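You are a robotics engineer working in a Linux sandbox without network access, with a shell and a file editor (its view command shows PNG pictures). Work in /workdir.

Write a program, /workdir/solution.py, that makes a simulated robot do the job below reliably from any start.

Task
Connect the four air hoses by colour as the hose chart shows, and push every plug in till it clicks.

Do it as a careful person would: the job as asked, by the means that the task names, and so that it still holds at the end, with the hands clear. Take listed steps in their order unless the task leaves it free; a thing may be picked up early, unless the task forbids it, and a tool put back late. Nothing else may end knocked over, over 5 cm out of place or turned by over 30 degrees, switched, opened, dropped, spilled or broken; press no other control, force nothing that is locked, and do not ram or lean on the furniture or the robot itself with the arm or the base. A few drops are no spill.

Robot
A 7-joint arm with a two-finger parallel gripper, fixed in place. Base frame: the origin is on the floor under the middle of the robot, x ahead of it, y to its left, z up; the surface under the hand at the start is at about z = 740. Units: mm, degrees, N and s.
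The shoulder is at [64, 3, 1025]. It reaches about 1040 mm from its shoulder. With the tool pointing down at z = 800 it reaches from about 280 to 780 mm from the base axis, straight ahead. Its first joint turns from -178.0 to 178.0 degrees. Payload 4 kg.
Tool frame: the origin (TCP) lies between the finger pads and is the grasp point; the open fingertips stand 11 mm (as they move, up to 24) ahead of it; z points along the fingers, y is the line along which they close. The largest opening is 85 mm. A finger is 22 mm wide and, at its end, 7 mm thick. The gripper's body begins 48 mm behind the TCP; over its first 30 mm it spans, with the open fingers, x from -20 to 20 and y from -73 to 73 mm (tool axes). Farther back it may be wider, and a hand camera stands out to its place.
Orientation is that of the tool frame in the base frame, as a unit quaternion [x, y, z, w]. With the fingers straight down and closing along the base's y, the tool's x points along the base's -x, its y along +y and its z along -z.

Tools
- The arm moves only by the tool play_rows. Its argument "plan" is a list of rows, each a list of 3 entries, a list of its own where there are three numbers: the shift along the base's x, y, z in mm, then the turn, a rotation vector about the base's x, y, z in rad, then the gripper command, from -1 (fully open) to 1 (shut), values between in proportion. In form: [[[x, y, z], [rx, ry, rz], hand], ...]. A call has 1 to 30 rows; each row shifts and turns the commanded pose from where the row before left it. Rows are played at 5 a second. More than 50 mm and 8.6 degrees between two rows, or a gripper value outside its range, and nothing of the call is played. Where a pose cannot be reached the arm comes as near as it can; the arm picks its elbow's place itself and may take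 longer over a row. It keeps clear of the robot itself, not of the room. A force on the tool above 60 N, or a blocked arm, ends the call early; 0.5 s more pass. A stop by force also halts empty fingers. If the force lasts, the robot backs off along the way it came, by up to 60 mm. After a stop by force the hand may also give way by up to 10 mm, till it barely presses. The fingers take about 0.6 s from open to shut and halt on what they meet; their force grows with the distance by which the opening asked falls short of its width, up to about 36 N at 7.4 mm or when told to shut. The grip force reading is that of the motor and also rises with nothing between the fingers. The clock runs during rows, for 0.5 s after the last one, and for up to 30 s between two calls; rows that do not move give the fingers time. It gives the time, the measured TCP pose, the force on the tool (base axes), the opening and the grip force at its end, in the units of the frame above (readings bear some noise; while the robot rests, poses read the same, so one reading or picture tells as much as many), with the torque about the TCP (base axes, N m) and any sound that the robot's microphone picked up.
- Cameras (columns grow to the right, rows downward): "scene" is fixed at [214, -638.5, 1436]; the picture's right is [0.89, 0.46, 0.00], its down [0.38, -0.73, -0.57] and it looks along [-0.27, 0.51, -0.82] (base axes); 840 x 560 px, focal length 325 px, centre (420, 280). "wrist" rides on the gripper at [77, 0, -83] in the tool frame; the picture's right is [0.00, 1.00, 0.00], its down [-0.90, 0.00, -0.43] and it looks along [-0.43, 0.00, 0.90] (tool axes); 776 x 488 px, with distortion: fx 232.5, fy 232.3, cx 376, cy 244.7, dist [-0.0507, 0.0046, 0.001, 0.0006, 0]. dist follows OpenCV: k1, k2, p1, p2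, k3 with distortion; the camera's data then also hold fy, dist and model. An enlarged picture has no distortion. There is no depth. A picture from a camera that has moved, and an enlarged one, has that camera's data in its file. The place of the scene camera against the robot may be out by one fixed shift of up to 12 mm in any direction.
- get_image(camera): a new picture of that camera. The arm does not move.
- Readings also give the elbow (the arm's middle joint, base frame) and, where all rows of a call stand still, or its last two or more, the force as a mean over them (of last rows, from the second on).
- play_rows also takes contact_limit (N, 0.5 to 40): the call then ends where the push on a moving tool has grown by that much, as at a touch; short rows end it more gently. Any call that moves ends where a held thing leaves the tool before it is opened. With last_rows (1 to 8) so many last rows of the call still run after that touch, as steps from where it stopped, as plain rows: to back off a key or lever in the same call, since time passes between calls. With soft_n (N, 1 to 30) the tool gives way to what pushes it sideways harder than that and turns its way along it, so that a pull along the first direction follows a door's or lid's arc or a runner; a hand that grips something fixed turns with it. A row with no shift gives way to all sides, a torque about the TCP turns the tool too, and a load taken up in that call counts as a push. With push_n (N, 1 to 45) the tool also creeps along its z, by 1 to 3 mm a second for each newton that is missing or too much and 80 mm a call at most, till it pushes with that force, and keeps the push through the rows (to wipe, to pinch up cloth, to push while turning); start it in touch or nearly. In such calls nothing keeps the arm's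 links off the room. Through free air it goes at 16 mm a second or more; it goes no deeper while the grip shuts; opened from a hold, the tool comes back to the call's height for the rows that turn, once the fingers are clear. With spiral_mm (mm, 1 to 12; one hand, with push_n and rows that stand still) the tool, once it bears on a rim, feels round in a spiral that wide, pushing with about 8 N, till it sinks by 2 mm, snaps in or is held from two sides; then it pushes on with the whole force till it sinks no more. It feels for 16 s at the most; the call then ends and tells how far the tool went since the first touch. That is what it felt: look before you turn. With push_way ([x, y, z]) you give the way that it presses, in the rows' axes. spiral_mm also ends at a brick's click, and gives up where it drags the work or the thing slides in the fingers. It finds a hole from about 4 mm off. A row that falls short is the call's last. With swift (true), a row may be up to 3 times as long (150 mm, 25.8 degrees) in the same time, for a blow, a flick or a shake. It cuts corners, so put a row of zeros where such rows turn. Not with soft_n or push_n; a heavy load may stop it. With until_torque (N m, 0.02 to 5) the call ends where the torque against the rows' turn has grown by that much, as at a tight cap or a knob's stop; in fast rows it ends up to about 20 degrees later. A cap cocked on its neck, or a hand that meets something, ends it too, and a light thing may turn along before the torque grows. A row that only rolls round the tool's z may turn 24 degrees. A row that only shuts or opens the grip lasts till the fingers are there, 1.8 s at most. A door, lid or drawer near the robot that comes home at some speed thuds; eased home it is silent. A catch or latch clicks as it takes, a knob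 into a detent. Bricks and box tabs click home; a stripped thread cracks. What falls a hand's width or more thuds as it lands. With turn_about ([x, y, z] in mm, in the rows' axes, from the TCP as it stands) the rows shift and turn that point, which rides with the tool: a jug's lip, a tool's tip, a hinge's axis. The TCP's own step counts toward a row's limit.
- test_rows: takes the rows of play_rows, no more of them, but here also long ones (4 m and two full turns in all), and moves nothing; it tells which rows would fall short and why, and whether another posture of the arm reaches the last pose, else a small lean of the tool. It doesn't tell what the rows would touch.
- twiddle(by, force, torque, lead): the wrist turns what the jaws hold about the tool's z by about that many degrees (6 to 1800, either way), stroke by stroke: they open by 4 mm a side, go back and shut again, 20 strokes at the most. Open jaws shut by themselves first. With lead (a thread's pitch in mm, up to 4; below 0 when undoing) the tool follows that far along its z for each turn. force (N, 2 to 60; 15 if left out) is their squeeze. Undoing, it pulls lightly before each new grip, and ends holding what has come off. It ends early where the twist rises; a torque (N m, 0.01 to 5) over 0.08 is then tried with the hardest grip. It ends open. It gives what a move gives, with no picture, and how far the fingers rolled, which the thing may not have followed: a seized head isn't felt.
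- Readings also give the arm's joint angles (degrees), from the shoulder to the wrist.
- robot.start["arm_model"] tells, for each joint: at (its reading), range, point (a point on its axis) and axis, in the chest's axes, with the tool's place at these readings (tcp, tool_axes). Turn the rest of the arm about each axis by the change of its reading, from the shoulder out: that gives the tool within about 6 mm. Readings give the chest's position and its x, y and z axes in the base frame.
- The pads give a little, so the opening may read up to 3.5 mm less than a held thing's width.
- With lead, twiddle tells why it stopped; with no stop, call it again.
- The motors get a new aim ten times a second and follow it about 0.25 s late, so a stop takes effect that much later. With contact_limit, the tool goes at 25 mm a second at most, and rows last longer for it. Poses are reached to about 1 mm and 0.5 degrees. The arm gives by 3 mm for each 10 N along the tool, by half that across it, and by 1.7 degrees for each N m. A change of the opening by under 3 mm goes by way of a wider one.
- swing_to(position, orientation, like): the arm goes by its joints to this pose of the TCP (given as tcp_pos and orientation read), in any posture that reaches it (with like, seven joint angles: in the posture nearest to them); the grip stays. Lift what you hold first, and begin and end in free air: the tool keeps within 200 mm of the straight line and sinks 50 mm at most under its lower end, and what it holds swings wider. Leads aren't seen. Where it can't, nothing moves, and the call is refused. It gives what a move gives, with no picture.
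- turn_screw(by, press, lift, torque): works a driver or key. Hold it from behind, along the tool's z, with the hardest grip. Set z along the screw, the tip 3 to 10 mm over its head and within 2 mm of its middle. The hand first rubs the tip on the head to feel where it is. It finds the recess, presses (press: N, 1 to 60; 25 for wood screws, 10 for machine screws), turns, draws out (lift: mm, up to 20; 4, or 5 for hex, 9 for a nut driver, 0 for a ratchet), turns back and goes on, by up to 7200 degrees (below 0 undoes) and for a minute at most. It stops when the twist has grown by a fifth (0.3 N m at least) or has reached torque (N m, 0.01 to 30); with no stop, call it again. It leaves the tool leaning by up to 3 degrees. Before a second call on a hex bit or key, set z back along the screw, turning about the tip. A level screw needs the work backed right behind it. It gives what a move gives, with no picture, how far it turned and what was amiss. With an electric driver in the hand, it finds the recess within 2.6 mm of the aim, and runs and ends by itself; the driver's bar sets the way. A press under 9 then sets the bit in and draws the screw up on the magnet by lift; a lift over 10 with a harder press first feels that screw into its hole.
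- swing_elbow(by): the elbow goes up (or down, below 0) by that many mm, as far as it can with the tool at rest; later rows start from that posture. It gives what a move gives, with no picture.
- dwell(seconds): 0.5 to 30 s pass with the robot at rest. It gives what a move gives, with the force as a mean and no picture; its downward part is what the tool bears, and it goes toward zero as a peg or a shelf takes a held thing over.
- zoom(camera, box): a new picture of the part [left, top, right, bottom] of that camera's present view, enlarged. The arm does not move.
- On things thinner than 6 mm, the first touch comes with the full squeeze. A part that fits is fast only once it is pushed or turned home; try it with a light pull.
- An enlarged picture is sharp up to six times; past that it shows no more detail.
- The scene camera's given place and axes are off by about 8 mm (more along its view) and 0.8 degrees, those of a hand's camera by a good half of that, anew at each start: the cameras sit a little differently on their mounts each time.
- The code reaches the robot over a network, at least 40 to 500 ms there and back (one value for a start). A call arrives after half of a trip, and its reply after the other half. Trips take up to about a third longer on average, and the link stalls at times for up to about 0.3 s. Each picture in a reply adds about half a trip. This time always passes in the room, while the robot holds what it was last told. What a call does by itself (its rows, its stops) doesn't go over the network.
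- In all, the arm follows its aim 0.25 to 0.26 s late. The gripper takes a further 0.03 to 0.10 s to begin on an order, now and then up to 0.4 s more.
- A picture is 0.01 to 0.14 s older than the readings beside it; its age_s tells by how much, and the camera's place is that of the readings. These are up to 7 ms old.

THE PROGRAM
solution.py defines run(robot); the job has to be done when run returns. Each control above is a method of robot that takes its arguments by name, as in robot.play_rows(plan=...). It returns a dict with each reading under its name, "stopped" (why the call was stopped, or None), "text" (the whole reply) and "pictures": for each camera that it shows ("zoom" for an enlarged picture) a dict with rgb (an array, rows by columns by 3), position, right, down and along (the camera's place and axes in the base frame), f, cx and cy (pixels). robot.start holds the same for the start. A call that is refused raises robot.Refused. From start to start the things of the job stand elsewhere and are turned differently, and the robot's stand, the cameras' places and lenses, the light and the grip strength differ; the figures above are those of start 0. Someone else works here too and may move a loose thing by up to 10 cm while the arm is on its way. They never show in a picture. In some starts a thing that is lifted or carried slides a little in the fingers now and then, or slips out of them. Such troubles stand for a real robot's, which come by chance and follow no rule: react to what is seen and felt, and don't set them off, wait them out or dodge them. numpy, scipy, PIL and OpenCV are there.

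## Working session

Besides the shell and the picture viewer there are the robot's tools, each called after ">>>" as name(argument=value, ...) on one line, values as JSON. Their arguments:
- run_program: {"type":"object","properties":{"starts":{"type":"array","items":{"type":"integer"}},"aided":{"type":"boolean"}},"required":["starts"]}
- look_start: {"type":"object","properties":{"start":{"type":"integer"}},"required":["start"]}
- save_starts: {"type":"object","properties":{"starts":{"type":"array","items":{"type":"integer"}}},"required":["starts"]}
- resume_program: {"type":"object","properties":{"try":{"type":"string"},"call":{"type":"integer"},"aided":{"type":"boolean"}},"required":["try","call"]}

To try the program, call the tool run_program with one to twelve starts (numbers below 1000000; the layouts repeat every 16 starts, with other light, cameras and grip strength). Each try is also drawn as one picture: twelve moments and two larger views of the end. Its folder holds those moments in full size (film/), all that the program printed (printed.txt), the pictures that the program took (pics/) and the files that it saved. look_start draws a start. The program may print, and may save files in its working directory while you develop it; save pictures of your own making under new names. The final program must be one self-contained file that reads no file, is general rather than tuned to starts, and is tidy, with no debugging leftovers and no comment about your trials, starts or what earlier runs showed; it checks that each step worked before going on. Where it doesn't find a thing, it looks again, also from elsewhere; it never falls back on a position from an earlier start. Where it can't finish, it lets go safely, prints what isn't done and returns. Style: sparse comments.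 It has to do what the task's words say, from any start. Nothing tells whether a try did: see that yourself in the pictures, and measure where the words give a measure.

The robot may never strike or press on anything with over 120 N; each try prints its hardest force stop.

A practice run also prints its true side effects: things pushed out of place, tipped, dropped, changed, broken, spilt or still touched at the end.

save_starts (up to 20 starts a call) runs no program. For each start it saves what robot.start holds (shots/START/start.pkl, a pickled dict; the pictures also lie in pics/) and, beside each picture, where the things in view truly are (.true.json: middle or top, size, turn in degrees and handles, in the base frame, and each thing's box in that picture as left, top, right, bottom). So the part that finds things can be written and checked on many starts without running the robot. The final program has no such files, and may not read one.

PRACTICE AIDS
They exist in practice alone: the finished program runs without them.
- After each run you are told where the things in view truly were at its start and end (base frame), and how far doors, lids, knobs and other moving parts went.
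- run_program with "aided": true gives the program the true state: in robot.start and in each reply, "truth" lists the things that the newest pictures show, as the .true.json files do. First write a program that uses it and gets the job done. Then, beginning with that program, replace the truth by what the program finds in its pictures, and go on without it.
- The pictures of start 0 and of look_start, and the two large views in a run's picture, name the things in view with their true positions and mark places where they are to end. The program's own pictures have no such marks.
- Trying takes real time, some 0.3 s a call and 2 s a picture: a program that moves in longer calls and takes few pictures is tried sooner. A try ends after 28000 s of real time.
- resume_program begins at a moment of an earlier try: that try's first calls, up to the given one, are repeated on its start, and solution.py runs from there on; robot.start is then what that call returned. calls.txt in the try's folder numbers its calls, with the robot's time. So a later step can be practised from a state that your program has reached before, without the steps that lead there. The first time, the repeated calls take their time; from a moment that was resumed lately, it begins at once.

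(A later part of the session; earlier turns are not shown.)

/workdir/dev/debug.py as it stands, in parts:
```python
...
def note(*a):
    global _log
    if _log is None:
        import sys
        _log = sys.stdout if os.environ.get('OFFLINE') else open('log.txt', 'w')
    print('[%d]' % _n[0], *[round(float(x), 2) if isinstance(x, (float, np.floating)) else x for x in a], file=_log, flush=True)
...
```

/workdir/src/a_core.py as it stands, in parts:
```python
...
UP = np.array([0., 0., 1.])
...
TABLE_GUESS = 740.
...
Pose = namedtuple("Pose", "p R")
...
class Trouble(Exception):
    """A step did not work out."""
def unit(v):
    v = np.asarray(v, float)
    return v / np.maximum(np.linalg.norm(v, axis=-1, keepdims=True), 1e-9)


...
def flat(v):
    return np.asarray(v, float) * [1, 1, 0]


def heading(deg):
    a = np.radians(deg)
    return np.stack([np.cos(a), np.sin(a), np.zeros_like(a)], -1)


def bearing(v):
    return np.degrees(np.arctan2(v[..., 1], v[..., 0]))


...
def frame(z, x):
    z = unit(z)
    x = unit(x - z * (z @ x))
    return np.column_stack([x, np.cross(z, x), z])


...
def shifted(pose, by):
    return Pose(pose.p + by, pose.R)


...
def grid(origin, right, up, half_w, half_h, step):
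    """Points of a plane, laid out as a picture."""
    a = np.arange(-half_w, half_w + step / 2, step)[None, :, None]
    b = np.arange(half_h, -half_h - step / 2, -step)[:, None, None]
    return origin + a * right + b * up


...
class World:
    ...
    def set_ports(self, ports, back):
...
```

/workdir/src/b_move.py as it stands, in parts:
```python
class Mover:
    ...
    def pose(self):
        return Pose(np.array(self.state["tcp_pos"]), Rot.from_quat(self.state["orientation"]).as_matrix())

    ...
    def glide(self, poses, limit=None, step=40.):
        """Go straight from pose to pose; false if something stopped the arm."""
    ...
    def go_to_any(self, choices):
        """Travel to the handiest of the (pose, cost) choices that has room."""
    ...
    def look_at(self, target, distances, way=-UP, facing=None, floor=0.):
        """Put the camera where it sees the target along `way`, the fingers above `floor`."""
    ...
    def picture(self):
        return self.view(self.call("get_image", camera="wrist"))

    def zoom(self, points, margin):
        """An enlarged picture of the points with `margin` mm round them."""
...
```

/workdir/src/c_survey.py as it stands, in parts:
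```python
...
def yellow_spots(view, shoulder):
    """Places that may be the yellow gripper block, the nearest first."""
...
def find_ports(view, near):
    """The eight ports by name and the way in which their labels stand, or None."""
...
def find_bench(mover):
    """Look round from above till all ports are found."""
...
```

```bash
cd /workdir && cat src/c_survey.py; cat dev/build.py dev/debug.py dev/run_survey.py
```

```text
def edge_tensor(rgb, sigma):
    f = cv2.GaussianBlur(np.log(rgb.astype(np.float32) + 12), (0, 0), sigma)
    gx, gy = cv2.Sobel(f, -1, 1, 0) / 8, cv2.Sobel(f, -1, 0, 1) / 8
    return np.dstack([(gx * gx - gy * gy).mean(2), (2 * gx * gy).mean(2), (gx * gx + gy * gy).mean(2)])


def ring_map(rgb, step, radii=(4.4, 7.7), blur=0.6, spread=0.5, faint=0.02):
    """How well the edges round each pixel follow circles of these radii (mm)."""
    t = edge_tensor(rgb, blur / step)
    strength = t[..., 2] + (faint * step) ** 2
    reach = int((max(radii) + 3 * spread) / step)
    x, y = np.meshgrid(*[np.arange(-reach, reach + 1) * step] * 2)
    w = sum(np.exp(-0.5 * ((np.hypot(x, y) - r) / spread) ** 2) / r for r in radii)
    w, a = w / w.sum(), 2 * np.arctan2(y, x)
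    return (cv2.filter2D(t[..., 0] / strength, -1, (w * np.cos(a)).astype(np.float32))
            + cv2.filter2D(t[..., 1] / strength, -1, (w * np.sin(a)).astype(np.float32)))


def peaks(score, size, least):
    rows, cols = np.nonzero((score == ndimage.maximum_filter(score, size)) & (score > least))
    order = np.argsort(-score[rows, cols])
    return rows[order], cols[order]


def yellowness(rgb):
    r, g, b = np.moveaxis(rgb.astype(np.float32) + 8, -1, 0)
    return ramp((g - b) / g, 0.28, 0.42) * (g > 0.55 * r) * (r > 0.95 * g) * (r > 110)


def colourness(rgb, colour, dark=80.):
    """From 0 to 1, how much each pixel has the colour; `dark` is the brightest black."""
    r, g, b = np.moveaxis(rgb.astype(np.float32) + 8, -1, 0)
    if colour == "black":
        top = np.maximum(np.maximum(r, g), b)
        tint = (top - np.minimum(np.minimum(r, g), b)) / (top + 20)
        return ramp(top, 1.25 * dark, 0.85 * dark) * ramp(tint, 0.35, 0.22)
    excess = {"red": lambda: (r - np.maximum(g, b) - 1.5 * np.maximum(g - b, 0)) / r,
              "green": lambda: (g - np.maximum(r, b)) / g + 0.06,
              "blue": lambda: (b - np.maximum(r, g)) / b - 0.02}[colour]()
    return ramp(excess, 0.14, 0.28)


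def glyph(mask):
    """The ink of a label, cropped and brought to one size."""
    rows, cols = np.nonzero(mask > 0.5)
    if len(rows) < 8:
        return np.zeros(24 * 24)
    crop = mask[rows.min():rows.max() + 1, cols.min():cols.max() + 1].astype(np.float32)
    crop = cv2.GaussianBlur(cv2.resize(crop, (24, 24), interpolation=cv2.INTER_AREA), (0, 0), 1.2)
    return unit((crop - crop.mean()).ravel())


def read_labels(patches, letters):
    """Give each patch one of the letters; also returns the mean likeness."""
    font, models, seen = ImageFont.load_default(60), [], []
    for letter in letters:
        sheet = Image.new("L", (90, 90))
        ImageDraw.Draw(sheet).text((20, 8), letter, 255, font, stroke_width=2)
        models.append(glyph(np.array(sheet) / 255))
    for patch in patches:
        grey = patch.astype(np.float32).mean(2)
        ink = ramp(grey, np.percentile(grey, 75), np.percentile(grey, 3) - 1)
        parts, _ = ndimage.label(ink > 0.45)
        h, w = parts.shape
        core = np.bincount(parts[h // 4:-h // 4, w // 4:-w // 4].ravel(), minlength=2)
        seen.append(glyph(ink * ndimage.binary_dilation(parts == 1 + core[1:].argmax(), iterations=2)))
    likeness = np.array(seen) @ np.array(models).T
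    rows, cols = linear_sum_assignment(-likeness)
    return [letters[c] for c in cols], likeness[rows, cols].mean()


def yellow_spots(view, shoulder):
    """Places that may be the yellow gripper block, the nearest first."""
    points = grid(flat(shoulder) + UP * (TABLE_GUESS + 35), heading(0), heading(90), 1000, 1000, 4.)
    mask = (yellowness(view.cut(points)) > 0.5) & view.sees(points)
    parts, count = ndimage.label(ndimage.binary_opening(ndimage.binary_closing(mask), iterations=2))
    spots = []
    for k in range(1, count + 1):
        blob = points[parts == k]
        if 1200 < 16 * len(blob) < 22000 and np.ptp(blob, axis=0).max() < 230:
            spots.append(blob.mean(0))
    spots = [s for s in spots if dist(flat(s), flat(shoulder)) > 250]
    return sorted(spots, key=lambda s: dist(s, shoulder))


def find_ports(view, near):
    """The eight ports by name and the way in which their labels stand, or None."""
    points = grid(flat(near) + UP * (TABLE_GUESS + PORT_HEIGHT), heading(0), heading(90), 340, 340, 0.6)
    rgb = view.cut(points)
    score = ring_map(rgb, 0.6) * view.sees(points)
    rows, cols = peaks(score, 15, 0.42)
    rings, worth = points[rows[:40], cols[:40]], score[rows[:40], cols[:40]]

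    def label_patch(ring, back):
        middle = ring - back * LABEL_OFFSET - UP * (PORT_HEIGHT - BLOCK_HEIGHT)
        return view.cut(grid(middle, np.cross(back, UP), back, 9.5, 9, 0.3))

    def yellow(ring):
        return yellowness(view.cut(ring - 14 * UP + 17 * heading(np.arange(0, 360, 20.))[None])).mean()

    quads, pairs = [], []
    for i, j in itertools.combinations(range(len(rings)), 2):
        span = dist(rings[i], rings[j])
        if abs(span - PORT_PITCH) < 4:
            pairs.append([i, j])
        if abs(span - 3 * PORT_PITCH) < 10:
            gaps = [dist(rings, rings[i] + (rings[j] - rings[i]) * t) for t in (0, 1 / 3, 2 / 3, 1)]
            if max(g.min() for g in gaps) < 3.5:
                quads.append([g.argmin() for g in gaps])
    if not quads:
        return None
    quad = max(quads, key=lambda q: worth[q].sum())
    along = unit(rings[quad[-1]] - rings[quad[0]])
    readings = []
    for back in (np.cross(UP, along), np.cross(along, UP)):
        names, likeness = read_labels([label_patch(rings[i], back) for i in quad], VALVE)
        readings.append((likeness, names, back))
    likeness, names, back = max(readings, key=lambda r: r[0])
    note("valve labels", names, [round(float(r[0]), 2) for r in readings], worth[quad].round(2))  # dbg
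    if likeness < 0.45:
        return None
    ports = dict(zip(names, rings[quad]))
    pairs = [p for p in pairs if abs((rings[p[0]] - rings[quad[0]]) @ back) > 70
             and abs(unit(rings[p[1]] - rings[p[0]]) @ along) > 0.8]
    for letters in (GRIPPER, CYLINDER):
        options = []
        for pair in pairs:
            if (yellow(rings[pair[0]]) + yellow(rings[pair[1]]) > 0.5) == (letters == GRIPPER):
                way = np.cross(UP, unit(rings[pair[1]] - rings[pair[0]]))
                way *= np.sign(way @ back)
                names, likeness = read_labels([label_patch(rings[i], way) for i in pair], letters)
                if likeness > 0.45:
                    options.append((likeness + worth[pair].mean(), names, pair))
        if not options:
            return None
        _, names, pair = max(options, key=lambda o: o[0])
        note("labels", names, [round(float(o[0]), 2) for o in options], worth[pair].round(2))  # dbg
        ports.update(zip(names, rings[pair]))
    return ports, back


def chart_frame(foot, yaw):
    back = heading(yaw)
    return foot, np.cross(back, UP), back * np.sin(CHART_LEAN) + UP * np.cos(CHART_LEAN)


def chart_points(chart, xy):
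    foot, right, up = (np.asarray(v)[..., None, :] for v in chart)
    return foot + xy[:, :1] * right + xy[:, 1:] * up


def find_chart(view, world):
    """The chart's foot and axes, found by its eight circles, or None."""
    foot = np.mean([world.ports[n] for n in VALVE], 0) - UP * PORT_HEIGHT + world.back * 100
    yaw = bearing(world.back)
    for spread, reach in ((1.6, (260, 130, 36)), (0.9, (14, 24, 5)), (0.7, (4, 6, 1.5))):
        origin, right, up = chart_frame(foot, yaw)
        points = grid(origin + up * 150, right, up, 460, 230, 1.)
        score = ring_map(view.cut(points), 1., (16.,), 1.0, spread) * view.sees(points)
        score = cv2.GaussianBlur(cv2.dilate(score, np.ones((3, 3))), (0, 0), spread)
        counts = (105, 27, 25) if spread > 1 else (15, 13, 11)
        u, v, w = (a.ravel() for a in np.meshgrid(*[np.linspace(-r, r, n) for r, n in zip(reach, counts)]))
        feet = foot + u[:, None] * right + v[:, None] * heading(yaw)
        rays = chart_points(chart_frame(feet, yaw + w), CHART_CIRCLES) - view.pos
        normal = np.cross(right, up)
        hits = view.pos - points[0, 0] + rays * (((origin - view.pos) @ normal) / (rays @ normal))[..., None]
        uv = np.stack([hits @ right, -hits @ up], -1)
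        worth = np.concatenate([sample(score, part) for part in np.array_split(uv, 8)])
        best = worth.mean(1).argmax()
        foot, yaw = feet[best], yaw + w[best]
    note("chart", foot, yaw, worth[best].round(2))  # dbg
    return chart_frame(foot, yaw) if worth[best].min() > 0.3 else None


def read_chart(view, chart):
    """For each colour the valve port and the other port that its line joins, or None."""
    _, right, up = chart
    circles = chart_points(chart, CHART_CIRCLES)
    patches = [view.cut(grid(c, right, up, 10.5, 12.5, 0.4)) for c in circles]
    upper, sure_upper = read_labels(patches[:4], VALVE)
    lower, sure_lower = read_labels(patches[4:], GRIPPER + CYLINDER)
    paper = np.median(view.cut(grid(circles.mean(0), right, up, 150, 40, 5.)).max(2))
    share = np.zeros((4, 4, 4))
    for i, j in itertools.product(range(4), range(4)):
        line = view.cut(np.linspace(circles[i], circles[4 + j], 50)[None, 7:-7])
        share[:, i, j] = [colourness(line, colour, 0.5 * paper).mean() for colour in COLOURS]
    ends = [np.unravel_index(s.argmax(), s.shape) for s in share]
    note("chart read", upper, lower, round(sure_upper, 2), round(sure_lower, 2), np.sort(share.reshape(4, -1))[:, -2:].round(2).tolist())  # dbg
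    if (min(sure_upper, sure_lower) < 0.45 or share.max((1, 2)).min() < 0.55
            or any(len(set(side)) < 4 for side in zip(*ends))):
        return None
    return {colour: (upper[i], lower[j]) for colour, (i, j) in zip(COLOURS, ends)}


def centre_ring(view, guess, reach):
    """The pixel at which the port near `guess` shows, or None."""
    points = grid(guess, heading(0), heading(90), reach + 10, reach + 10, 0.2)
    if unit(view.pos - guess)[2] < 0.72 or not view.sees(guess + 11 * heading(np.arange(0, 360, 45.))[None]).all():
        return None
    score = ring_map(view.cut(points), 0.2, blur=0.35, spread=0.45, faint=0.05)[50:-50, 50:-50]
    if score.max() < 0.42:
        return None
    top = score >= 0.96 * score.max()
    return view.project(points[50:-50, 50:-50][top].mean(0))


def calibrate(views, ports):
    """Fit the camera's mount and the ports' places to views from several sides."""
    names = sorted(ports)
    neighbours = [(names.index(a), names.index(b)) for a, b in
                  itertools.combinations(names, 2) if abs(dist(ports[a], ports[b]) - PORT_PITCH) < 6]
    x = np.r_[np.zeros(6), np.ravel([ports[n] for n in names])]

    def misfit(x):
        places = x[6:].reshape(-1, 3)
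        mounted = [v.remounted(x[:6]) for v in views]
        shown = [v.project(places) for v in mounted]
        return np.concatenate([(shown[i][j] - uv) / mounted[i].scale(places[j]) for i, j, uv in seen] + [
            x[:3] / 60, x[3:6] / 0.1, 2 * (places[:, 2] - places[:, 2].mean()),
            [3 * (dist(places[a], places[b]) - PORT_PITCH) for a, b in neighbours]])

    for reach in (20, 7, 3, 2):
        seen = []
        for i, view in enumerate(views):
            for j, place in enumerate(x[6:].reshape(-1, 3)):
                uv = centre_ring(view.remounted(x[:6]), place, reach)
                if uv is not None:
                    seen.append((i, j, uv))
        fit = least_squares(misfit, x, loss="cauchy" if reach < 10 else "soft_l1",
                            f_scale=reach / 10, x_scale="jac", max_nfev=60)
        x = fit.x
    errors = np.linalg.norm(fit.fun[:2 * len(seen)].reshape(-1, 2), axis=1)
    counts = np.bincount([j for (_, j, _), e in zip(seen, errors) if e < 0.8], minlength=len(names))
    doubt = np.sqrt(np.diag(np.linalg.pinv(fit.jac.T @ fit.jac)))[:3].max()
    note("calibration", x[:3], np.degrees(x[3:6]), "z", x[8], "err", np.percentile(errors, [50, 90, 100]), counts, doubt)  # dbg
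    good = counts.min() >= 2 and np.median(errors) < 0.45 and doubt < 6
    return x[:6], dict(zip(names, x[6:].reshape(-1, 3))), good


def find_bench(mover):
    """Look round from above till all ports are found."""
    world, shoulder = mover.world, mover.arm.shoulder
    high = TABLE_GUESS + 300
    if mover.pose.p[2] < high:
        mover.glide([shifted(mover.pose, UP * (high - mover.pose.p[2]))])
    ahead = bearing(mover.pose.p - shoulder)
    for swing in (0, 35, -35, 70, -70, 110, -110):
        out = heading(ahead + swing)
        R = frame(out * 0.55 - UP * 0.83, out)
        try:
            mover.go_to_any([(Pose(flat(shoulder) + out * reach + UP * (high + 45), R), k)
                             for k, reach in enumerate((450, 490, 530))])
            for spot in yellow_spots(mover.picture(), shoulder)[:3]:
                out = unit(flat(spot - shoulder))
                for aside in (80, -40):
                    aim = spot + out * 70 + np.cross(out, UP) * aside
                    mover.look_at(aim, (370, 410), -UP + 0.1 * out, bearing(out), high)
                    corners = grid(aim, np.cross(out, UP), out, 200, 150, 100.).reshape(-1, 3)
                    found = find_ports(mover.zoom(corners, 20), aim)
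                    if found:
                        return world.set_ports(*found)
        except Trouble as trouble:
            note("find_bench:", trouble)  # dbg
            continue
    raise Trouble("the valve block, the gripper and the cylinder were not found")


def study_chart(mover):
    world = mover.world
    valve = np.mean([world.ports[n] for n in VALVE], 0)
    for aside, distance in ((0, 400), (-130, 430), (130, 430), (0, 480)):
        aim = valve + world.back * 170 + UP * 70 + world.right * aside
        try:
            mover.look_at(aim, (distance, distance - 40, distance + 40), world.back * 0.75 - UP * 0.66,
                          bearing(world.back), world.table + 290)
        except Trouble:
            continue
        view = mover.zoom(np.array([aim - world.right * 300, aim + world.right * 300]), 70)
        chart = find_chart(view, world)
        links = chart and read_chart(view, chart)
        if links:
            world.chart = chart
            return view, links
    raise Trouble("the hose chart could not be read")


def measure_ports(mover):
    world, views = mover.world, []
    rows = [np.array([world.ports[n] for n in names]) for names in (VALVE, GRIPPER + CYLINDER)]
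    ahead = bearing(world.middle - mover.arm.shoulder)
    stations = [(0, 0, 0, 250), (-75, 0.4, 0, 240), (-130, 0, 0.1, 330), (75, -0.4, 0, 240), (130, 0, 0.1, 250),
                (30, 0, 0.3, 300), (-40, -0.3, 0, 300), (100, 0.3, 0, 300), (-100, 0, 0, 230)]
    for k, (yaw, sideways, onward, distance) in enumerate(stations):
        way = -UP + world.right * sideways + world.back * onward
        try:
            mover.look_at(world.middle, (distance, distance + 40, distance + 80), way, ahead + yaw)
        except Trouble:
            continue
        mover.call("dwell", seconds=0.5)
        views += [mover.zoom(row, 28) for row in rows]
        if k >= 4:
            mover.mount, ports, good = calibrate(views, world.ports)
            if good:
                return world.set_ports(ports, world.back)
    raise Trouble("the ports could not be measured")


def survey(mover):
    """Find and measure the ports and the chart; returns what the chart asks for."""
    find_bench(mover)
    view, links = study_chart(mover)
    measure_ports(mover)
    world = mover.world
    world.chart = find_chart(view.remounted(mover.mount), world) or world.chart
    return links
import sys,glob,re
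# build.py final | dev [extra files]
mode=sys.argv[1]
src=''.join(open(f).read() for f in sorted(glob.glob('/workdir/src/*.py')))
if mode=='final':
    src=''.join(l for l in src.splitlines(True) if not l.rstrip().endswith('# dbg'))
    src=re.sub(r'except Trouble as trouble:\n(\s+)(continue|pass)',r'except Trouble:\n\1\2',src)
    open('/workdir/solution.py','w').write(src)
else:
    src+=open('/workdir/dev/debug.py').read()
    open('/workdir/dev/sol.py','w').write(src)
    for f in sys.argv[2:]: src+='\n\n'+open(f).read()
    open('/workdir/solution.py','w').write(src)
compile(src,'solution.py','exec')


import pickle, time, os
np.set_printoptions(precision=2, suppress=True, linewidth=220)
_log = None
_t0 = time.time()
_n = [0]
def note(*a):
    global _log
    if _log is None:
        import sys
        _log = sys.stdout if os.environ.get('OFFLINE') else open('log.txt', 'w')
    print('[%d]' % _n[0], *[round(float(x), 2) if isinstance(x, (float, np.floating)) else x for x in a], file=_log, flush=True)
def trace(control, args, r):
    _n[0] += 1
    with open('trace.txt', 'a') as f:
        a = {k: (len(v) if k == 'plan' else v) for k, v in args.items() if k not in ('position', 'orientation', 'like')}
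        ex = {k[:20]: str(v)[:70] for k, v in r.items() if k not in ('stopped', 'text', 'time_s', 'tcp_pos', 'orientation', 'contact_force', 'wrist_torque', 'width', 'gripper_force', 'joint angles', 'elbow', "joints allow a turn about the tool's z of", 'chest position', 'chest axes', 'truth', 'pictures', 'taken')}
        print(_n[0], '%.0f' % (time.time() - _t0), control, a, r.get('time_s'), r.get('tcp_pos'), r.get('contact_force'), r.get('width'), np.round(r.get('joint angles', [])).astype(int), ex, file=f)
    if r.get('truth') and r.get('pictures'):
        pickle.dump(r['truth'], open('truth%03d.pkl' % _n[0], 'wb'))
    if 'pop' in str(r.get('heard', '')) or 'thud' in str(r.get('heard', '')): note('HEARD', r['heard'])
def keep(name, obj):
    pickle.dump(obj, open('%s_%03d.pkl' % (name, _n[0]), 'wb'))
def run(robot):
    m=Mover(robot);m.grip(28)
    note(survey(m))
    w=m.world
    keep('world',dict(ports=w.ports,back=w.back,chart=w.chart,mount=m.mount))
    T=robot.start['truth']
    for cols,side in ((('red','blue'),-1),(('green','black'),1)):
        aim=w.middle+w.right*side*250-UP*50
        m.look_at(aim,(390,430),floor=1030)
        out={'wide':m.picture()}
        P={c:np.array([t['centre'] for t in T if t['name']==c+' hose plug']) for c in cols}
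        for c in cols:
            if len(P[c]):out[c+'0']=m.zoom(P[c],35)
        m.look_at(aim,(390,430),-UP+w.back*0.35,floor=1030)
        out['wide1']=m.picture()
        for c in cols:
            if len(P[c]):out[c+'1']=m.zoom(P[c],35)
        keep('side',({k:(v.picture,v.hand) for k,v in out.items()},P))
```

```bash
cd /workdir && for s in 0 1; do echo == $s; ls runs/010_start$s runs/010_start$s/pics | head -60; cat runs/010_start$s/log.txt; cat runs/010_start$s/trace.txt | cut -c1-160| head -70; done
```

```text
== 0
runs/010_start0:
calls.txt
film
film.png
log.txt
pics
printed.txt
solution.py
trace.txt
truth004.pkl
truth007.pkl
truth009.pkl
truth011.pkl
truth013.pkl
truth015.pkl
truth017.pkl
truth019.pkl
truth021.pkl
truth023.pkl
truth025.pkl
truth028.pkl
truth031.pkl
truth033.pkl
truth035.pkl
truth038.pkl
truth041.pkl
truth043.pkl
truth045.pkl

runs/010_start0/pics:
000_scene.json
000_scene.png
000_wrist.json
000_wrist.png
005_wrist.json
005_wrist.png
009_zoom.json
009_zoom.png
011_zoom.json
011_zoom.png
014_wrist.json
014_wrist.png
016_zoom.json
016_zoom.png
019_zoom.json
019_zoom.png
021_wrist.json
021_wrist.png
024_zoom.json
024_zoom.png
026_zoom.json
026_zoom.png
029_zoom.json
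029_zoom.png
031_zoom.json
031_zoom.png
035_wrist.json
035_wrist.png
039_wrist.json
039_wrist.png
[15] find_bench: no free place to look from
[28] find_bench: no free place to look from
[38] find_bench: no free place to look from
[38] travel: swing_to was refused: it found no way there; nothing moved
1 1 play_rows {'plan': 2} 1.5 [456.5, -8.6, 1055.2] [-0.3, 0.7, 0.0] 28.1 [125 -42  82  92  42  93 138] {'mean force': '[-0.12, 0.06, -0.06]'}
2 2 swing_to {} 4.9 [406.8, 46.8, 1067.3] [-0.9, 0.1, 0.4] 28.1 [ 96 -11  88 104   1  70  90] {}
3 3 swing_to {} 8.3 [509.7, -9.8, 1084.9] [-0.1, -0.3, -0.6] 28.1 [ 90  20 115 113 -40  48  40] {}
4 5 get_image {'camera': 'wrist'} None None None None [] {}
5 7 swing_to {} 12.7 [581.1, -215.9, 1101.1] [0.1, 0.5, -0.7] 28.1 [ 28  25  71  87 -29  56  30] {}
6 9 swing_to {} 16.5 [519.1, -499.9, 1075.1] [0.0, 0.1, 0.1] 28.1 [-35  36  30  59 -26  66  22] {}
7 10 zoom {'camera': 'wrist', 'box': [222, 121, 530, 314]} None None None None [] {'2.42 times; it has a': ''}
8 12 swing_to {} 19.6 [596.6, -408.5, 1075.8] [0.4, 0.2, 0.4] 28.1 [-22  35  29  60 -20  64   9] {}
9 14 zoom {'camera': 'wrist', 'box': [222, 120, 530, 314]} None None None None [] {'2.42 times; it has a': ''}
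10 16 swing_to {} 24.8 [466.9, 272.7, 1084.8] [0.3, 0.7, 0.1] 28.1 [ 31   3  -3 106   0  37   0] {}
11 18 get_image {'camera': 'wrist'} None None None None [] {}
12 20 swing_to {} 29.2 [523.8, -492.0, 1075.3] [0.6, -0.3, -0.2] 28.1 [-34  35  30  60 -25  66  21] {}
13 21 zoom {'camera': 'wrist', 'box': [222, 121, 528, 313]} None None None None [] {'2.44 times; it has a': ''}
14 23 swing_to {} 32.4 [600.5, -399.0, 1076.1] [0.8, -0.1, 0.5] 28.1 [-20  35  31  61 -20  64   8] {}
15 24 zoom {'camera': 'wrist', 'box': [223, 121, 528, 312]} None None None None [] {'2.45 times; it has a': ''}
16 27 swing_to {} 36.8 [455.3, -289.7, 1085.7] [-0.4, 0.3, 0.7] 28.1 [-34   3   2 106   0  37   1] {}
17 28 get_image {'camera': 'wrist'} None None None None [] {}
18 30 swing_to {} 40.5 [519.7, -494.0, 1075.7] [0.4, 0.2, -0.2] 28.1 [-48  34   1  60  -5  62  11] {}
19 31 zoom {'camera': 'wrist', 'box': [224, 122, 529, 314]} None None None None [] {'2.45 times; it has a': ''}
20 34 swing_to {} 43.6 [596.8, -402.1, 1076.1] [0.0, 0.7, 0.8] 28.1 [-35  33   2  60   1  62  -4] {}
21 35 zoom {'camera': 'wrist', 'box': [223, 121, 527, 313]} None None None None [] {'2.45 times; it has a': ''}
22 37 swing_to {} 49.1 [-265.0, -637.3, 1075.2] [-0.3, 0.1, 0.2] 28.1 [-107   41   25   48  -20   69    6] {}
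23 39 zoom {'camera': 'wrist', 'box': [201, 106, 554, 328]} None None None None [] {'2.09 times; it has a': ''}
24 41 swing_to {} 52.2 [-152.1, -680.8, 1076.2] [0.4, -0.4, 0.4] 28.1 [-94  42  28  47 -16  70  -6] {}
25 42 zoom {'camera': 'wrist', 'box': [198, 105, 553, 328]} None None None None [] {'2.08 times; it has a': ''}
26 45 swing_to {} 56.9 [610.2, -262.6, 1079.3] [0.2, 0.4, -0.5] 28.1 [-44  25 -21  76   0  54 -10] {}
27 46 swing_to {} 60.2 [237.3, 456.9, 1085.3] [0.3, 0.5, -0.6] 28.1 [ 11  10 -65 104  18  39 -15] {}
28 48 get_image {'camera': 'wrist'} None None None None [] {}
29 49 swing_to {} 63.5 [555.5, -12.3, 1070.4] [-0.1, 0.5, 0.0] 28.1 [-29   7 -31 104  10  38  -8] {}
30 50 swing_to {} 66.6 [216.6, -463.9, 1085.4] [0.4, -0.3, 0.5] 28.1 [-65   3   7 106  -1  38   1] {}
31 52 get_image {'camera': 'wrist'} None None None None [] {}
32 53 swing_to {} 70.3 [528.8, -487.9, 1075.4] [-0.2, -0.2, -0.9] 28.1 [-48  34   0  58  -3  63   8] {}
33 55 zoom {'camera': 'wrist', 'box': [222, 120, 529, 314]} None None None None [] {'2.42 times; it has a': ''}
34 57 swing_to {} 73.5 [604.6, -395.2, 1075.6] [-0.6, 0.0, 0.7] 28.1 [-34  34   2  60   1  63  -4] {}
35 58 zoom {'camera': 'wrist', 'box': [222, 120, 529, 313]} None None None None [] {'2.43 times; it has a': ''}
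36 61 swing_to {} 77.7 [550.2, 323.6, 1095.9] [0.1, -0.6, 1.1] 28.1 [  7  21 -33  82   8  50  -9] {}
37 63 swing_to {} 81.3 [-96.7, 464.6, 1084.6] [-0.3, 0.2, 0.6] 28.1 [ 51  10 -66 104  18  39 -15] {}
38 64 get_image {'camera': 'wrist'} None None None None [] {}
39 67 swing_to {} 86.9 [553.3, -13.0, 1039.3] [0.4, 0.5, -0.3] 28.1 [  0   9   1 105   1  39   0] {}
40 69 swing_to {} 91.7 [-117.1, -456.9, 1085.1] [-0.2, -0.6, -1.2] 28.1 [-45   4  71 108 -10  38  10] {}
41 71 get_image {'camera': 'wrist'} None None None None [] {}
42 72 swing_to {} 95.9 [517.5, -492.4, 1075.4] [-1.4, 0.8, -0.2] 28.1 [-34  35  31  61 -26  66  23] {}
43 74 zoom {'camera': 'wrist', 'box': [223, 121, 529, 313]} None None None None [] {'2.44 times; it has a': ''}
44 76 swing_to {} 99.2 [595.8, -401.0, 1075.6] [-0.6, -1.1, -0.3] 28.1 [-20  34  32  62 -22  64  10] {}
45 77 zoom {'camera': 'wrist', 'box': [223, 121, 528, 313]} None None None None [] {'2.45 times; it has a': ''}
== 1
runs/010_start1:
calls.txt
film
film.png
log.txt
pics
printed.txt
side_043.pkl
side_051.pkl
solution.py
trace.txt
truth004.pkl
truth006.pkl
truth008.pkl
truth012.pkl
truth015.pkl
truth016.pkl
truth020.pkl
truth021.pkl
truth024.pkl
truth025.pkl
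truth030.pkl
truth031.pkl
truth034.pkl
truth035.pkl
truth037.pkl
truth038.pkl
truth039.pkl
truth041.pkl
truth042.pkl
truth043.pkl
truth045.pkl
truth046.pkl
truth047.pkl
truth049.pkl
truth050.pkl
truth051.pkl
world_035.pkl

runs/010_start1/pics:
000_scene.json
000_scene.png
000_wrist.json
000_wrist.png
005_wrist.json
005_wrist.png
007_zoom.json
007_zoom.png
010_zoom.json
010_zoom.png
015_zoom.json
015_zoom.png
019_zoom.json
019_zoom.png
020_zoom.json
020_zoom.png
025_zoom.json
025_zoom.png
026_zoom.json
026_zoom.png
[6] valve labels ['1', '2', '3', '4'] [0.64, -0.03] [0.91 0.74 0.7  0.73]
[8] valve labels ['1', '2', '3', '4'] [0.6, 0.09] [0.72 0.71 0.71 0.71]
[8] labels ['A', 'B'] [1.19] [0.89 0.5 ]
[8] labels ['D', 'C'] [1.68] [0.86 0.67]
[12] chart [ 550.67 -554.93  740.  ] -46.03 [0.81 0.8  0.79 0.74 0.92 0.93 0.82 0.69]
[12] chart read ['1', '2', '3', '4'] ['A', 'B', 'C', 'D'] 0.85 0.8 [[0.08, 1.0], [0.1, 0.89], [0.07, 0.83], [0.07, 1.0]]
[35] calibration [10.05  1.25  4.22] [-0.23 -0.24 -0.26] z 796.39 err [0.17 0.64 1.36] [5 8 9 7 2 6 4 2] 2.28
[35] chart [ 541.83 -561.38  739.39] -45.73 [0.84 0.8  0.79 0.84 0.94 0.93 0.85 0.7 ]
[35] {'red': ('2', 'A'), 'green': ('3', 'D'), 'blue': ('1', 'C'), 'black': ('4', 'B')}
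1 1 play_rows {'plan': 2} 1.4 [-75.5, -453.4, 1034.7] [0.4, 0.1, -0.5] 28.0 [-97  23  15  80  -6  78 -68] {'mean force': '[0.04, -0.05, -0.24]'}
2 1 play_rows {'plan': 1} 2.2 [-75.6, -453.3, 1039.8] [-0.5, -0.4, -0.1] 28.0 [-97  23  15  79  -6  79 -68] {}
3 3 swing_to {} 6.4 [-81.1, -469.6, 1085.8] [0.6, 0.2, -0.3] 28.0 [-101    3    6  106   -1   37    1] {}
4 4 get_image {'camera': 'wrist'} None None None None [] {}
5 5 swing_to {} 9.1 [272.1, -529.1, 1042.8] [0.3, -0.9, 0.5] 28.0 [-73  27   0  73 -10  68  15] {}
6 7 zoom {'camera': 'wrist', 'box': [200, 90, 560, 316]} None None None None [] {'2.04 times; it has a': ''}
7 9 swing_to {} 11.6 [373.5, -463.9, 1042.9] [0.4, 0.0, -0.1] 28.0 [-59  25   0  77  -7  64   1] {}
8 10 zoom {'camera': 'wrist', 'box': [200, 90, 560, 316]} None None None None [] {'2.04 times; it has a': ''}
9 13 swing_to {} 16.4 [294.1, -636.3, 1158.3] [-0.4, -0.1, -0.3] 28.0 [-45  19  21  92  44  20 -38] {}
10 14 swing_to {} 19.9 [391.6, -520.0, 1132.9] [-0.4, 0.4, -0.1] 28.0 [-35  12  37 108  98 -24 -79] {}
11 15 swing_to {} 22.2 [391.8, -520.4, 1063.0] [0.7, -0.6, 0.2] 28.0 [-44  18  27 115  69 -26 -48] {}
12 17 zoom {'camera': 'wrist', 'box': [149, 80, 566, 342]} None None None None [] {'1.73 times; it has a': ''}
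13 20 swing_to {} 27.9 [336.7, -477.8, 943.6] [0.1, -0.4, -0.3] 28.0 [-72  28 -18  95  14  41 -12] {}
14 21 dwell {'seconds': 0.5} 28.9 [336.5, -478.0, 943.5] [0.7, 0.2, -0.3] 28.0 [-72  28 -18  95  14  41 -12] {'mean force': '[-0.08, -0.23, 0.04]'}
15 22 zoom {'camera': 'wrist', 'box': [246, 72, 468, 212]} None None None None [] {'3.28 times; it has a': ''}
16 23 zoom {'camera': 'wrist', 'box': [263, 204, 527, 369]} None None None None [] {'2.85 times; it has a': ''}
17 24 swing_to {} 32.9 [367.0, -477.5, 886.9] [-0.1, 1.1, -0.5] 28.0 [-47  40   3  81  18  56 -62] {}
18 26 swing_to {} 36.1 [428.9, -454.6, 906.6] [0.0, 0.4, -0.8] 28.0 [ -21   52   23   67   22   73 -112] {}
19 26 dwell {'seconds': 0.5} 37.2 [428.8, -454.7, 906.4] [-0.7, -0.8, -0.2] 28.0 [ -21   52   23   67   22   73 -112] {'mean force': '[0.16, 0.07, 0.09]'}
20 27 zoom {'camera': 'wrist', 'box': [124, 123, 475, 344]} None None None None [] {'2.04 times; it has a': ''}
21 28 zoom {'camera': 'wrist', 'box': [238, 89, 682, 368]} None None None None [] {'1.57 times; it has a': ''}
22 29 swing_to {} 39.8 [389.5, -501.8, 1026.2] [0.1, 0.2, 0.1] 28.0 [ -46   49   13   38    4  100 -125] {}
23 30 dwell {'seconds': 0.5} 40.9 [390.0, -501.5, 1025.9] [0.1, 0.4, 0.4] 28.0 [ -46   49   13   38    4  100 -125] {'mean force': '[0.24, 0.1, 0.08]'}
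24 31 zoom {'camera': 'wrist', 'box': [238, 191, 435, 315]} None None None None [] {'3.84 times; it has a': ''}
25 32 zoom {'camera': 'wrist', 'box': [279, 87, 553, 259]} None None None None [] {'2.68 times; it has a': ''}
26 34 swing_to {} 45.4 [340.3, -862.2, 1167.9] [-0.2, 0.3, -0.2] 28.0 [ -60   53    7   39   53   36 -108] {}
27 36 swing_to {} 49.5 [463.1, -848.4, 1136.3] [0.0, 0.3, 0.3] 28.0 [-71  57   7  42  96 -31 -91] {}
28 37 swing_to {} 53.5 [281.9, -566.1, 908.3] [-0.5, 0.1, -0.5] 28.0 [-84  61   4  44 142 -96 -74] {}
29 38 dwell {'seconds': 0.5} 54.5 [281.9, -566.4, 908.5] [0.5, -0.4, 0.0] 28.0 [-84  61   4  44 142 -96 -74] {'mean force': '[0.05, -0.15, 0.35]'}
30 39 zoom {'camera': 'wrist', 'box': [296, 93, 612, 292]} None None None None [] {'2.28 times; it has a': ''}
31 40 zoom {'camera': 'wrist', 'box': [109, 139, 525, 401]} None None None None [] {'1.70 times; it has a': ''}
32 41 swing_to {} 57.6 [326.1, -547.5, 944.4] [-0.5, 1.1, 0.4] 28.0 [-63  53  26  46 144 -94 -37] {}
33 42 dwell {'seconds': 0.5} 58.7 [325.9, -547.5, 943.9] [0.4, -0.3, 0.2] 28.0 [-63  53  26  46 144 -94 -37] {'mean force': '[-0.02, 0.14, -0.1]'}
34 43 zoom {'camera': 'wrist', 'box': [282, 129, 611, 336]} None None None None [] {'2.21 times; it has a': ''}
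35 44 zoom {'camera': 'wrist', 'box': [77, 46, 533, 333]} None None None None [] {'1.51 times; it has a': ''}
36 56 swing_to {} 70.3 [491.0, -370.7, 1033.1] [0.5, 0.5, -0.7] 28.0 [-36  38  31  62 143 -89 -76] {}
37 57 get_image {'camera': 'wrist'} None None None None [] {}
38 58 zoom {'camera': 'wrist', 'box': [279, 186, 398, 261]} None None None None [] {'6.41 times; it has a': ''}
39 59 zoom {'camera': 'wrist', 'box': [303, 236, 423, 311]} None None None None [] {'6.42 times; it has a': ''}
40 61 swing_to {} 72.7 [492.6, -312.9, 1033.6] [-0.9, -0.7, 0.1] 28.0 [-19  29  37  76 152 -76 -61] {}
41 62 get_image {'camera': 'wrist'} None None None None [] {}
42 63 zoom {'camera': 'wrist', 'box': [277, 175, 396, 250]} None None None None [] {'6.40 times; it has a': ''}
43 64 zoom {'camera': 'wrist', 'box': [284, 228, 404, 303]} None None None None [] {'6.41 times; it has a': ''}
44 66 swing_to {} 76.9 [138.5, -666.3, 1033.2] [0.1, 0.2, -0.1] 28.0 [ -79   45   30   48  143  -82 -119] {}
45 67 get_image {'camera': 'wrist'} None None None None [] {}
46 68 zoom {'camera': 'wrist', 'box': [234, 166, 353, 241]} None None None None [] {'6.30 times; it has a': ''}
47 69 zoom {'camera': 'wrist', 'box': [292, 181, 411, 256]} None None None None [] {'6.42 times; it has a': ''}
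48 70 swing_to {} 79.8 [64.3, -592.4, 1039.5] [0.0, -0.1, -0.1] 28.0 [-108   27   -2   84  141  -57  -95] {}
49 72 get_image {'camera': 'wrist'} None None None None [] {}
50 73 zoom {'camera': 'wrist', 'box': [242, 167, 361, 243]} None None None None [] {'6.24 times; it has a': ''}
51 74 zoom {'camera': 'wrist', 'box': [293, 180, 413, 255]} None None None None [] {'6.40 times; it has a': ''}
```

```bash
cd /workdir && cat dev/tile.py; python3 dev/tile.py 2 776 runs/010_start0/pics/005_wrist.png runs/010_start0/pics/009_zoom.png runs/010_start0/pics/011_zoom.png runs/010_start1/pics/007_zoom.png
```

```text
import sys,cv2,numpy as np
# tile.py cols width files...
cols,w=int(sys.argv[1]),int(sys.argv[2]);ims=[]
for f in sys.argv[3:]:
    im=cv2.imread(f);im=cv2.resize(im,(w,int(w*im.shape[0]/im.shape[1])),interpolation=cv2.INTER_AREA)
    cv2.putText(im,f.split('/')[-1][:-4],(4,16),0,0.55,(255,0,255),2);ims.append(im)
h=max(i.shape[0] for i in ims);ims=[np.pad(i,((0,h-i.shape[0]),(0,0),(0,0))) for i in ims]
while len(ims)%cols:ims.append(np.zeros_like(ims[0]))
cv2.imwrite('/workdir/dev/t.png',np.vstack([np.hstack(ims[i:i+cols]) for i in range(0,len(ims),cols)]))
```

View /workdir/dev/t.png

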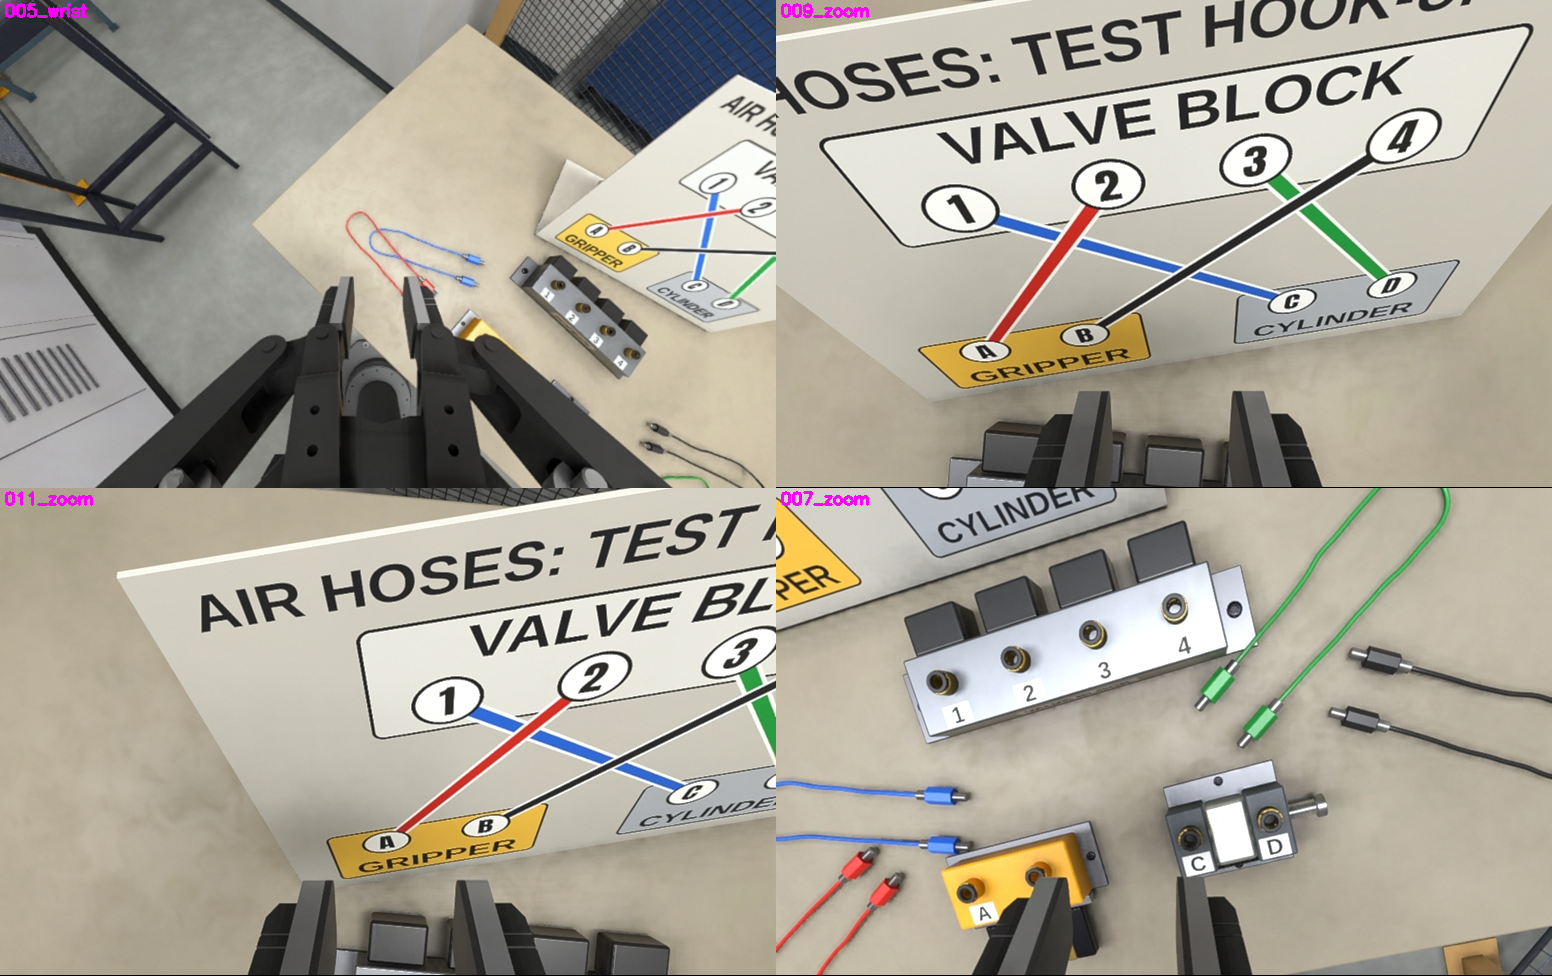

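```bash
cd /workdir && python3 - <<'E'
import re
s=open('src/c_survey.py').read()
a=s.index('def find_bench');b=s.index('def study_chart')
s=s[:a]+'''def find_bench(mover):
    """Look round from above till all ports are found."""
    world, shoulder = mover.world, mover.arm.shoulder
    high = TABLE_GUESS + 300
    if mover.pose.p[2] < high:
        mover.glide([shifted(mover.pose, UP * (high - mover.pose.p[2]))])
    ahead = bearing(mover.pose.p - shoulder)
    for swing in (0, 35, -35, 70, -70, 110, -110):
        out = heading(ahead + swing)
        R = frame(out * 0.25 - UP, out)
        try:
            mover.go_to_any([(Pose(flat(shoulder) + out * reach + UP * (high + 45), R), k)
                             for k, reach in enumerate((450, 490, 530))])
            spots = yellow_spots(mover.picture(), shoulder)
            for aside in (80, 80, -40, 20):
                if not spots:
                    break
                out = unit(flat(spots[0] - shoulder))
                aim = spots[0] + out * 45 + np.cross(out, UP) * aside
                mover.look_at(aim, (370, 410), -UP + 0.1 * out, bearing(out), high)
                corners = grid(aim, np.cross(out, UP), out, 200, 150, 100.).reshape(-1, 3)
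                found = find_ports(mover.zoom(corners, 20), aim)
                if found:
                    return world.set_ports(*found)
                spots = yellow_spots(mover.picture(), shoulder)
        except Trouble as trouble:
            note("find_bench:", trouble)  # dbg
            continue
    raise Trouble("the valve block, the gripper and the cylinder were not found")


'''+s[b:]
open('src/c_survey.py','w').write(s)
E
python3 - <<'E'
import pickle,numpy as np
np.set_printoptions(precision=2,suppress=True)
w=pickle.load(open('/workdir/runs/010_start1/world_035.pkl','rb'))
P=np.array([w['ports'][n] for n in 'ABCD1234'])
print(P-np.load('/workdir/dev/ports1.npy'));print(w['mount'],np.load('/workdir/dev/d1.npy'))
E
python3 dev/build.py dev dev/run_survey.py
```

```text
[[-0.92 -0.18 -0.37]
 [-0.5  -0.56 -0.37]
 [-0.15 -0.56 -0.34]
 [-0.01 -0.63 -0.36]
 [-0.16  0.66 -0.29]
 [ 0.14  0.35 -0.34]
 [ 0.37  0.04 -0.4 ]
 [ 0.6  -0.09 -0.35]]
[10.05  1.25  4.22 -0.   -0.   -0.  ] [ 9.66  1.26  3.66 -0.01 -0.   -0.  ]
```

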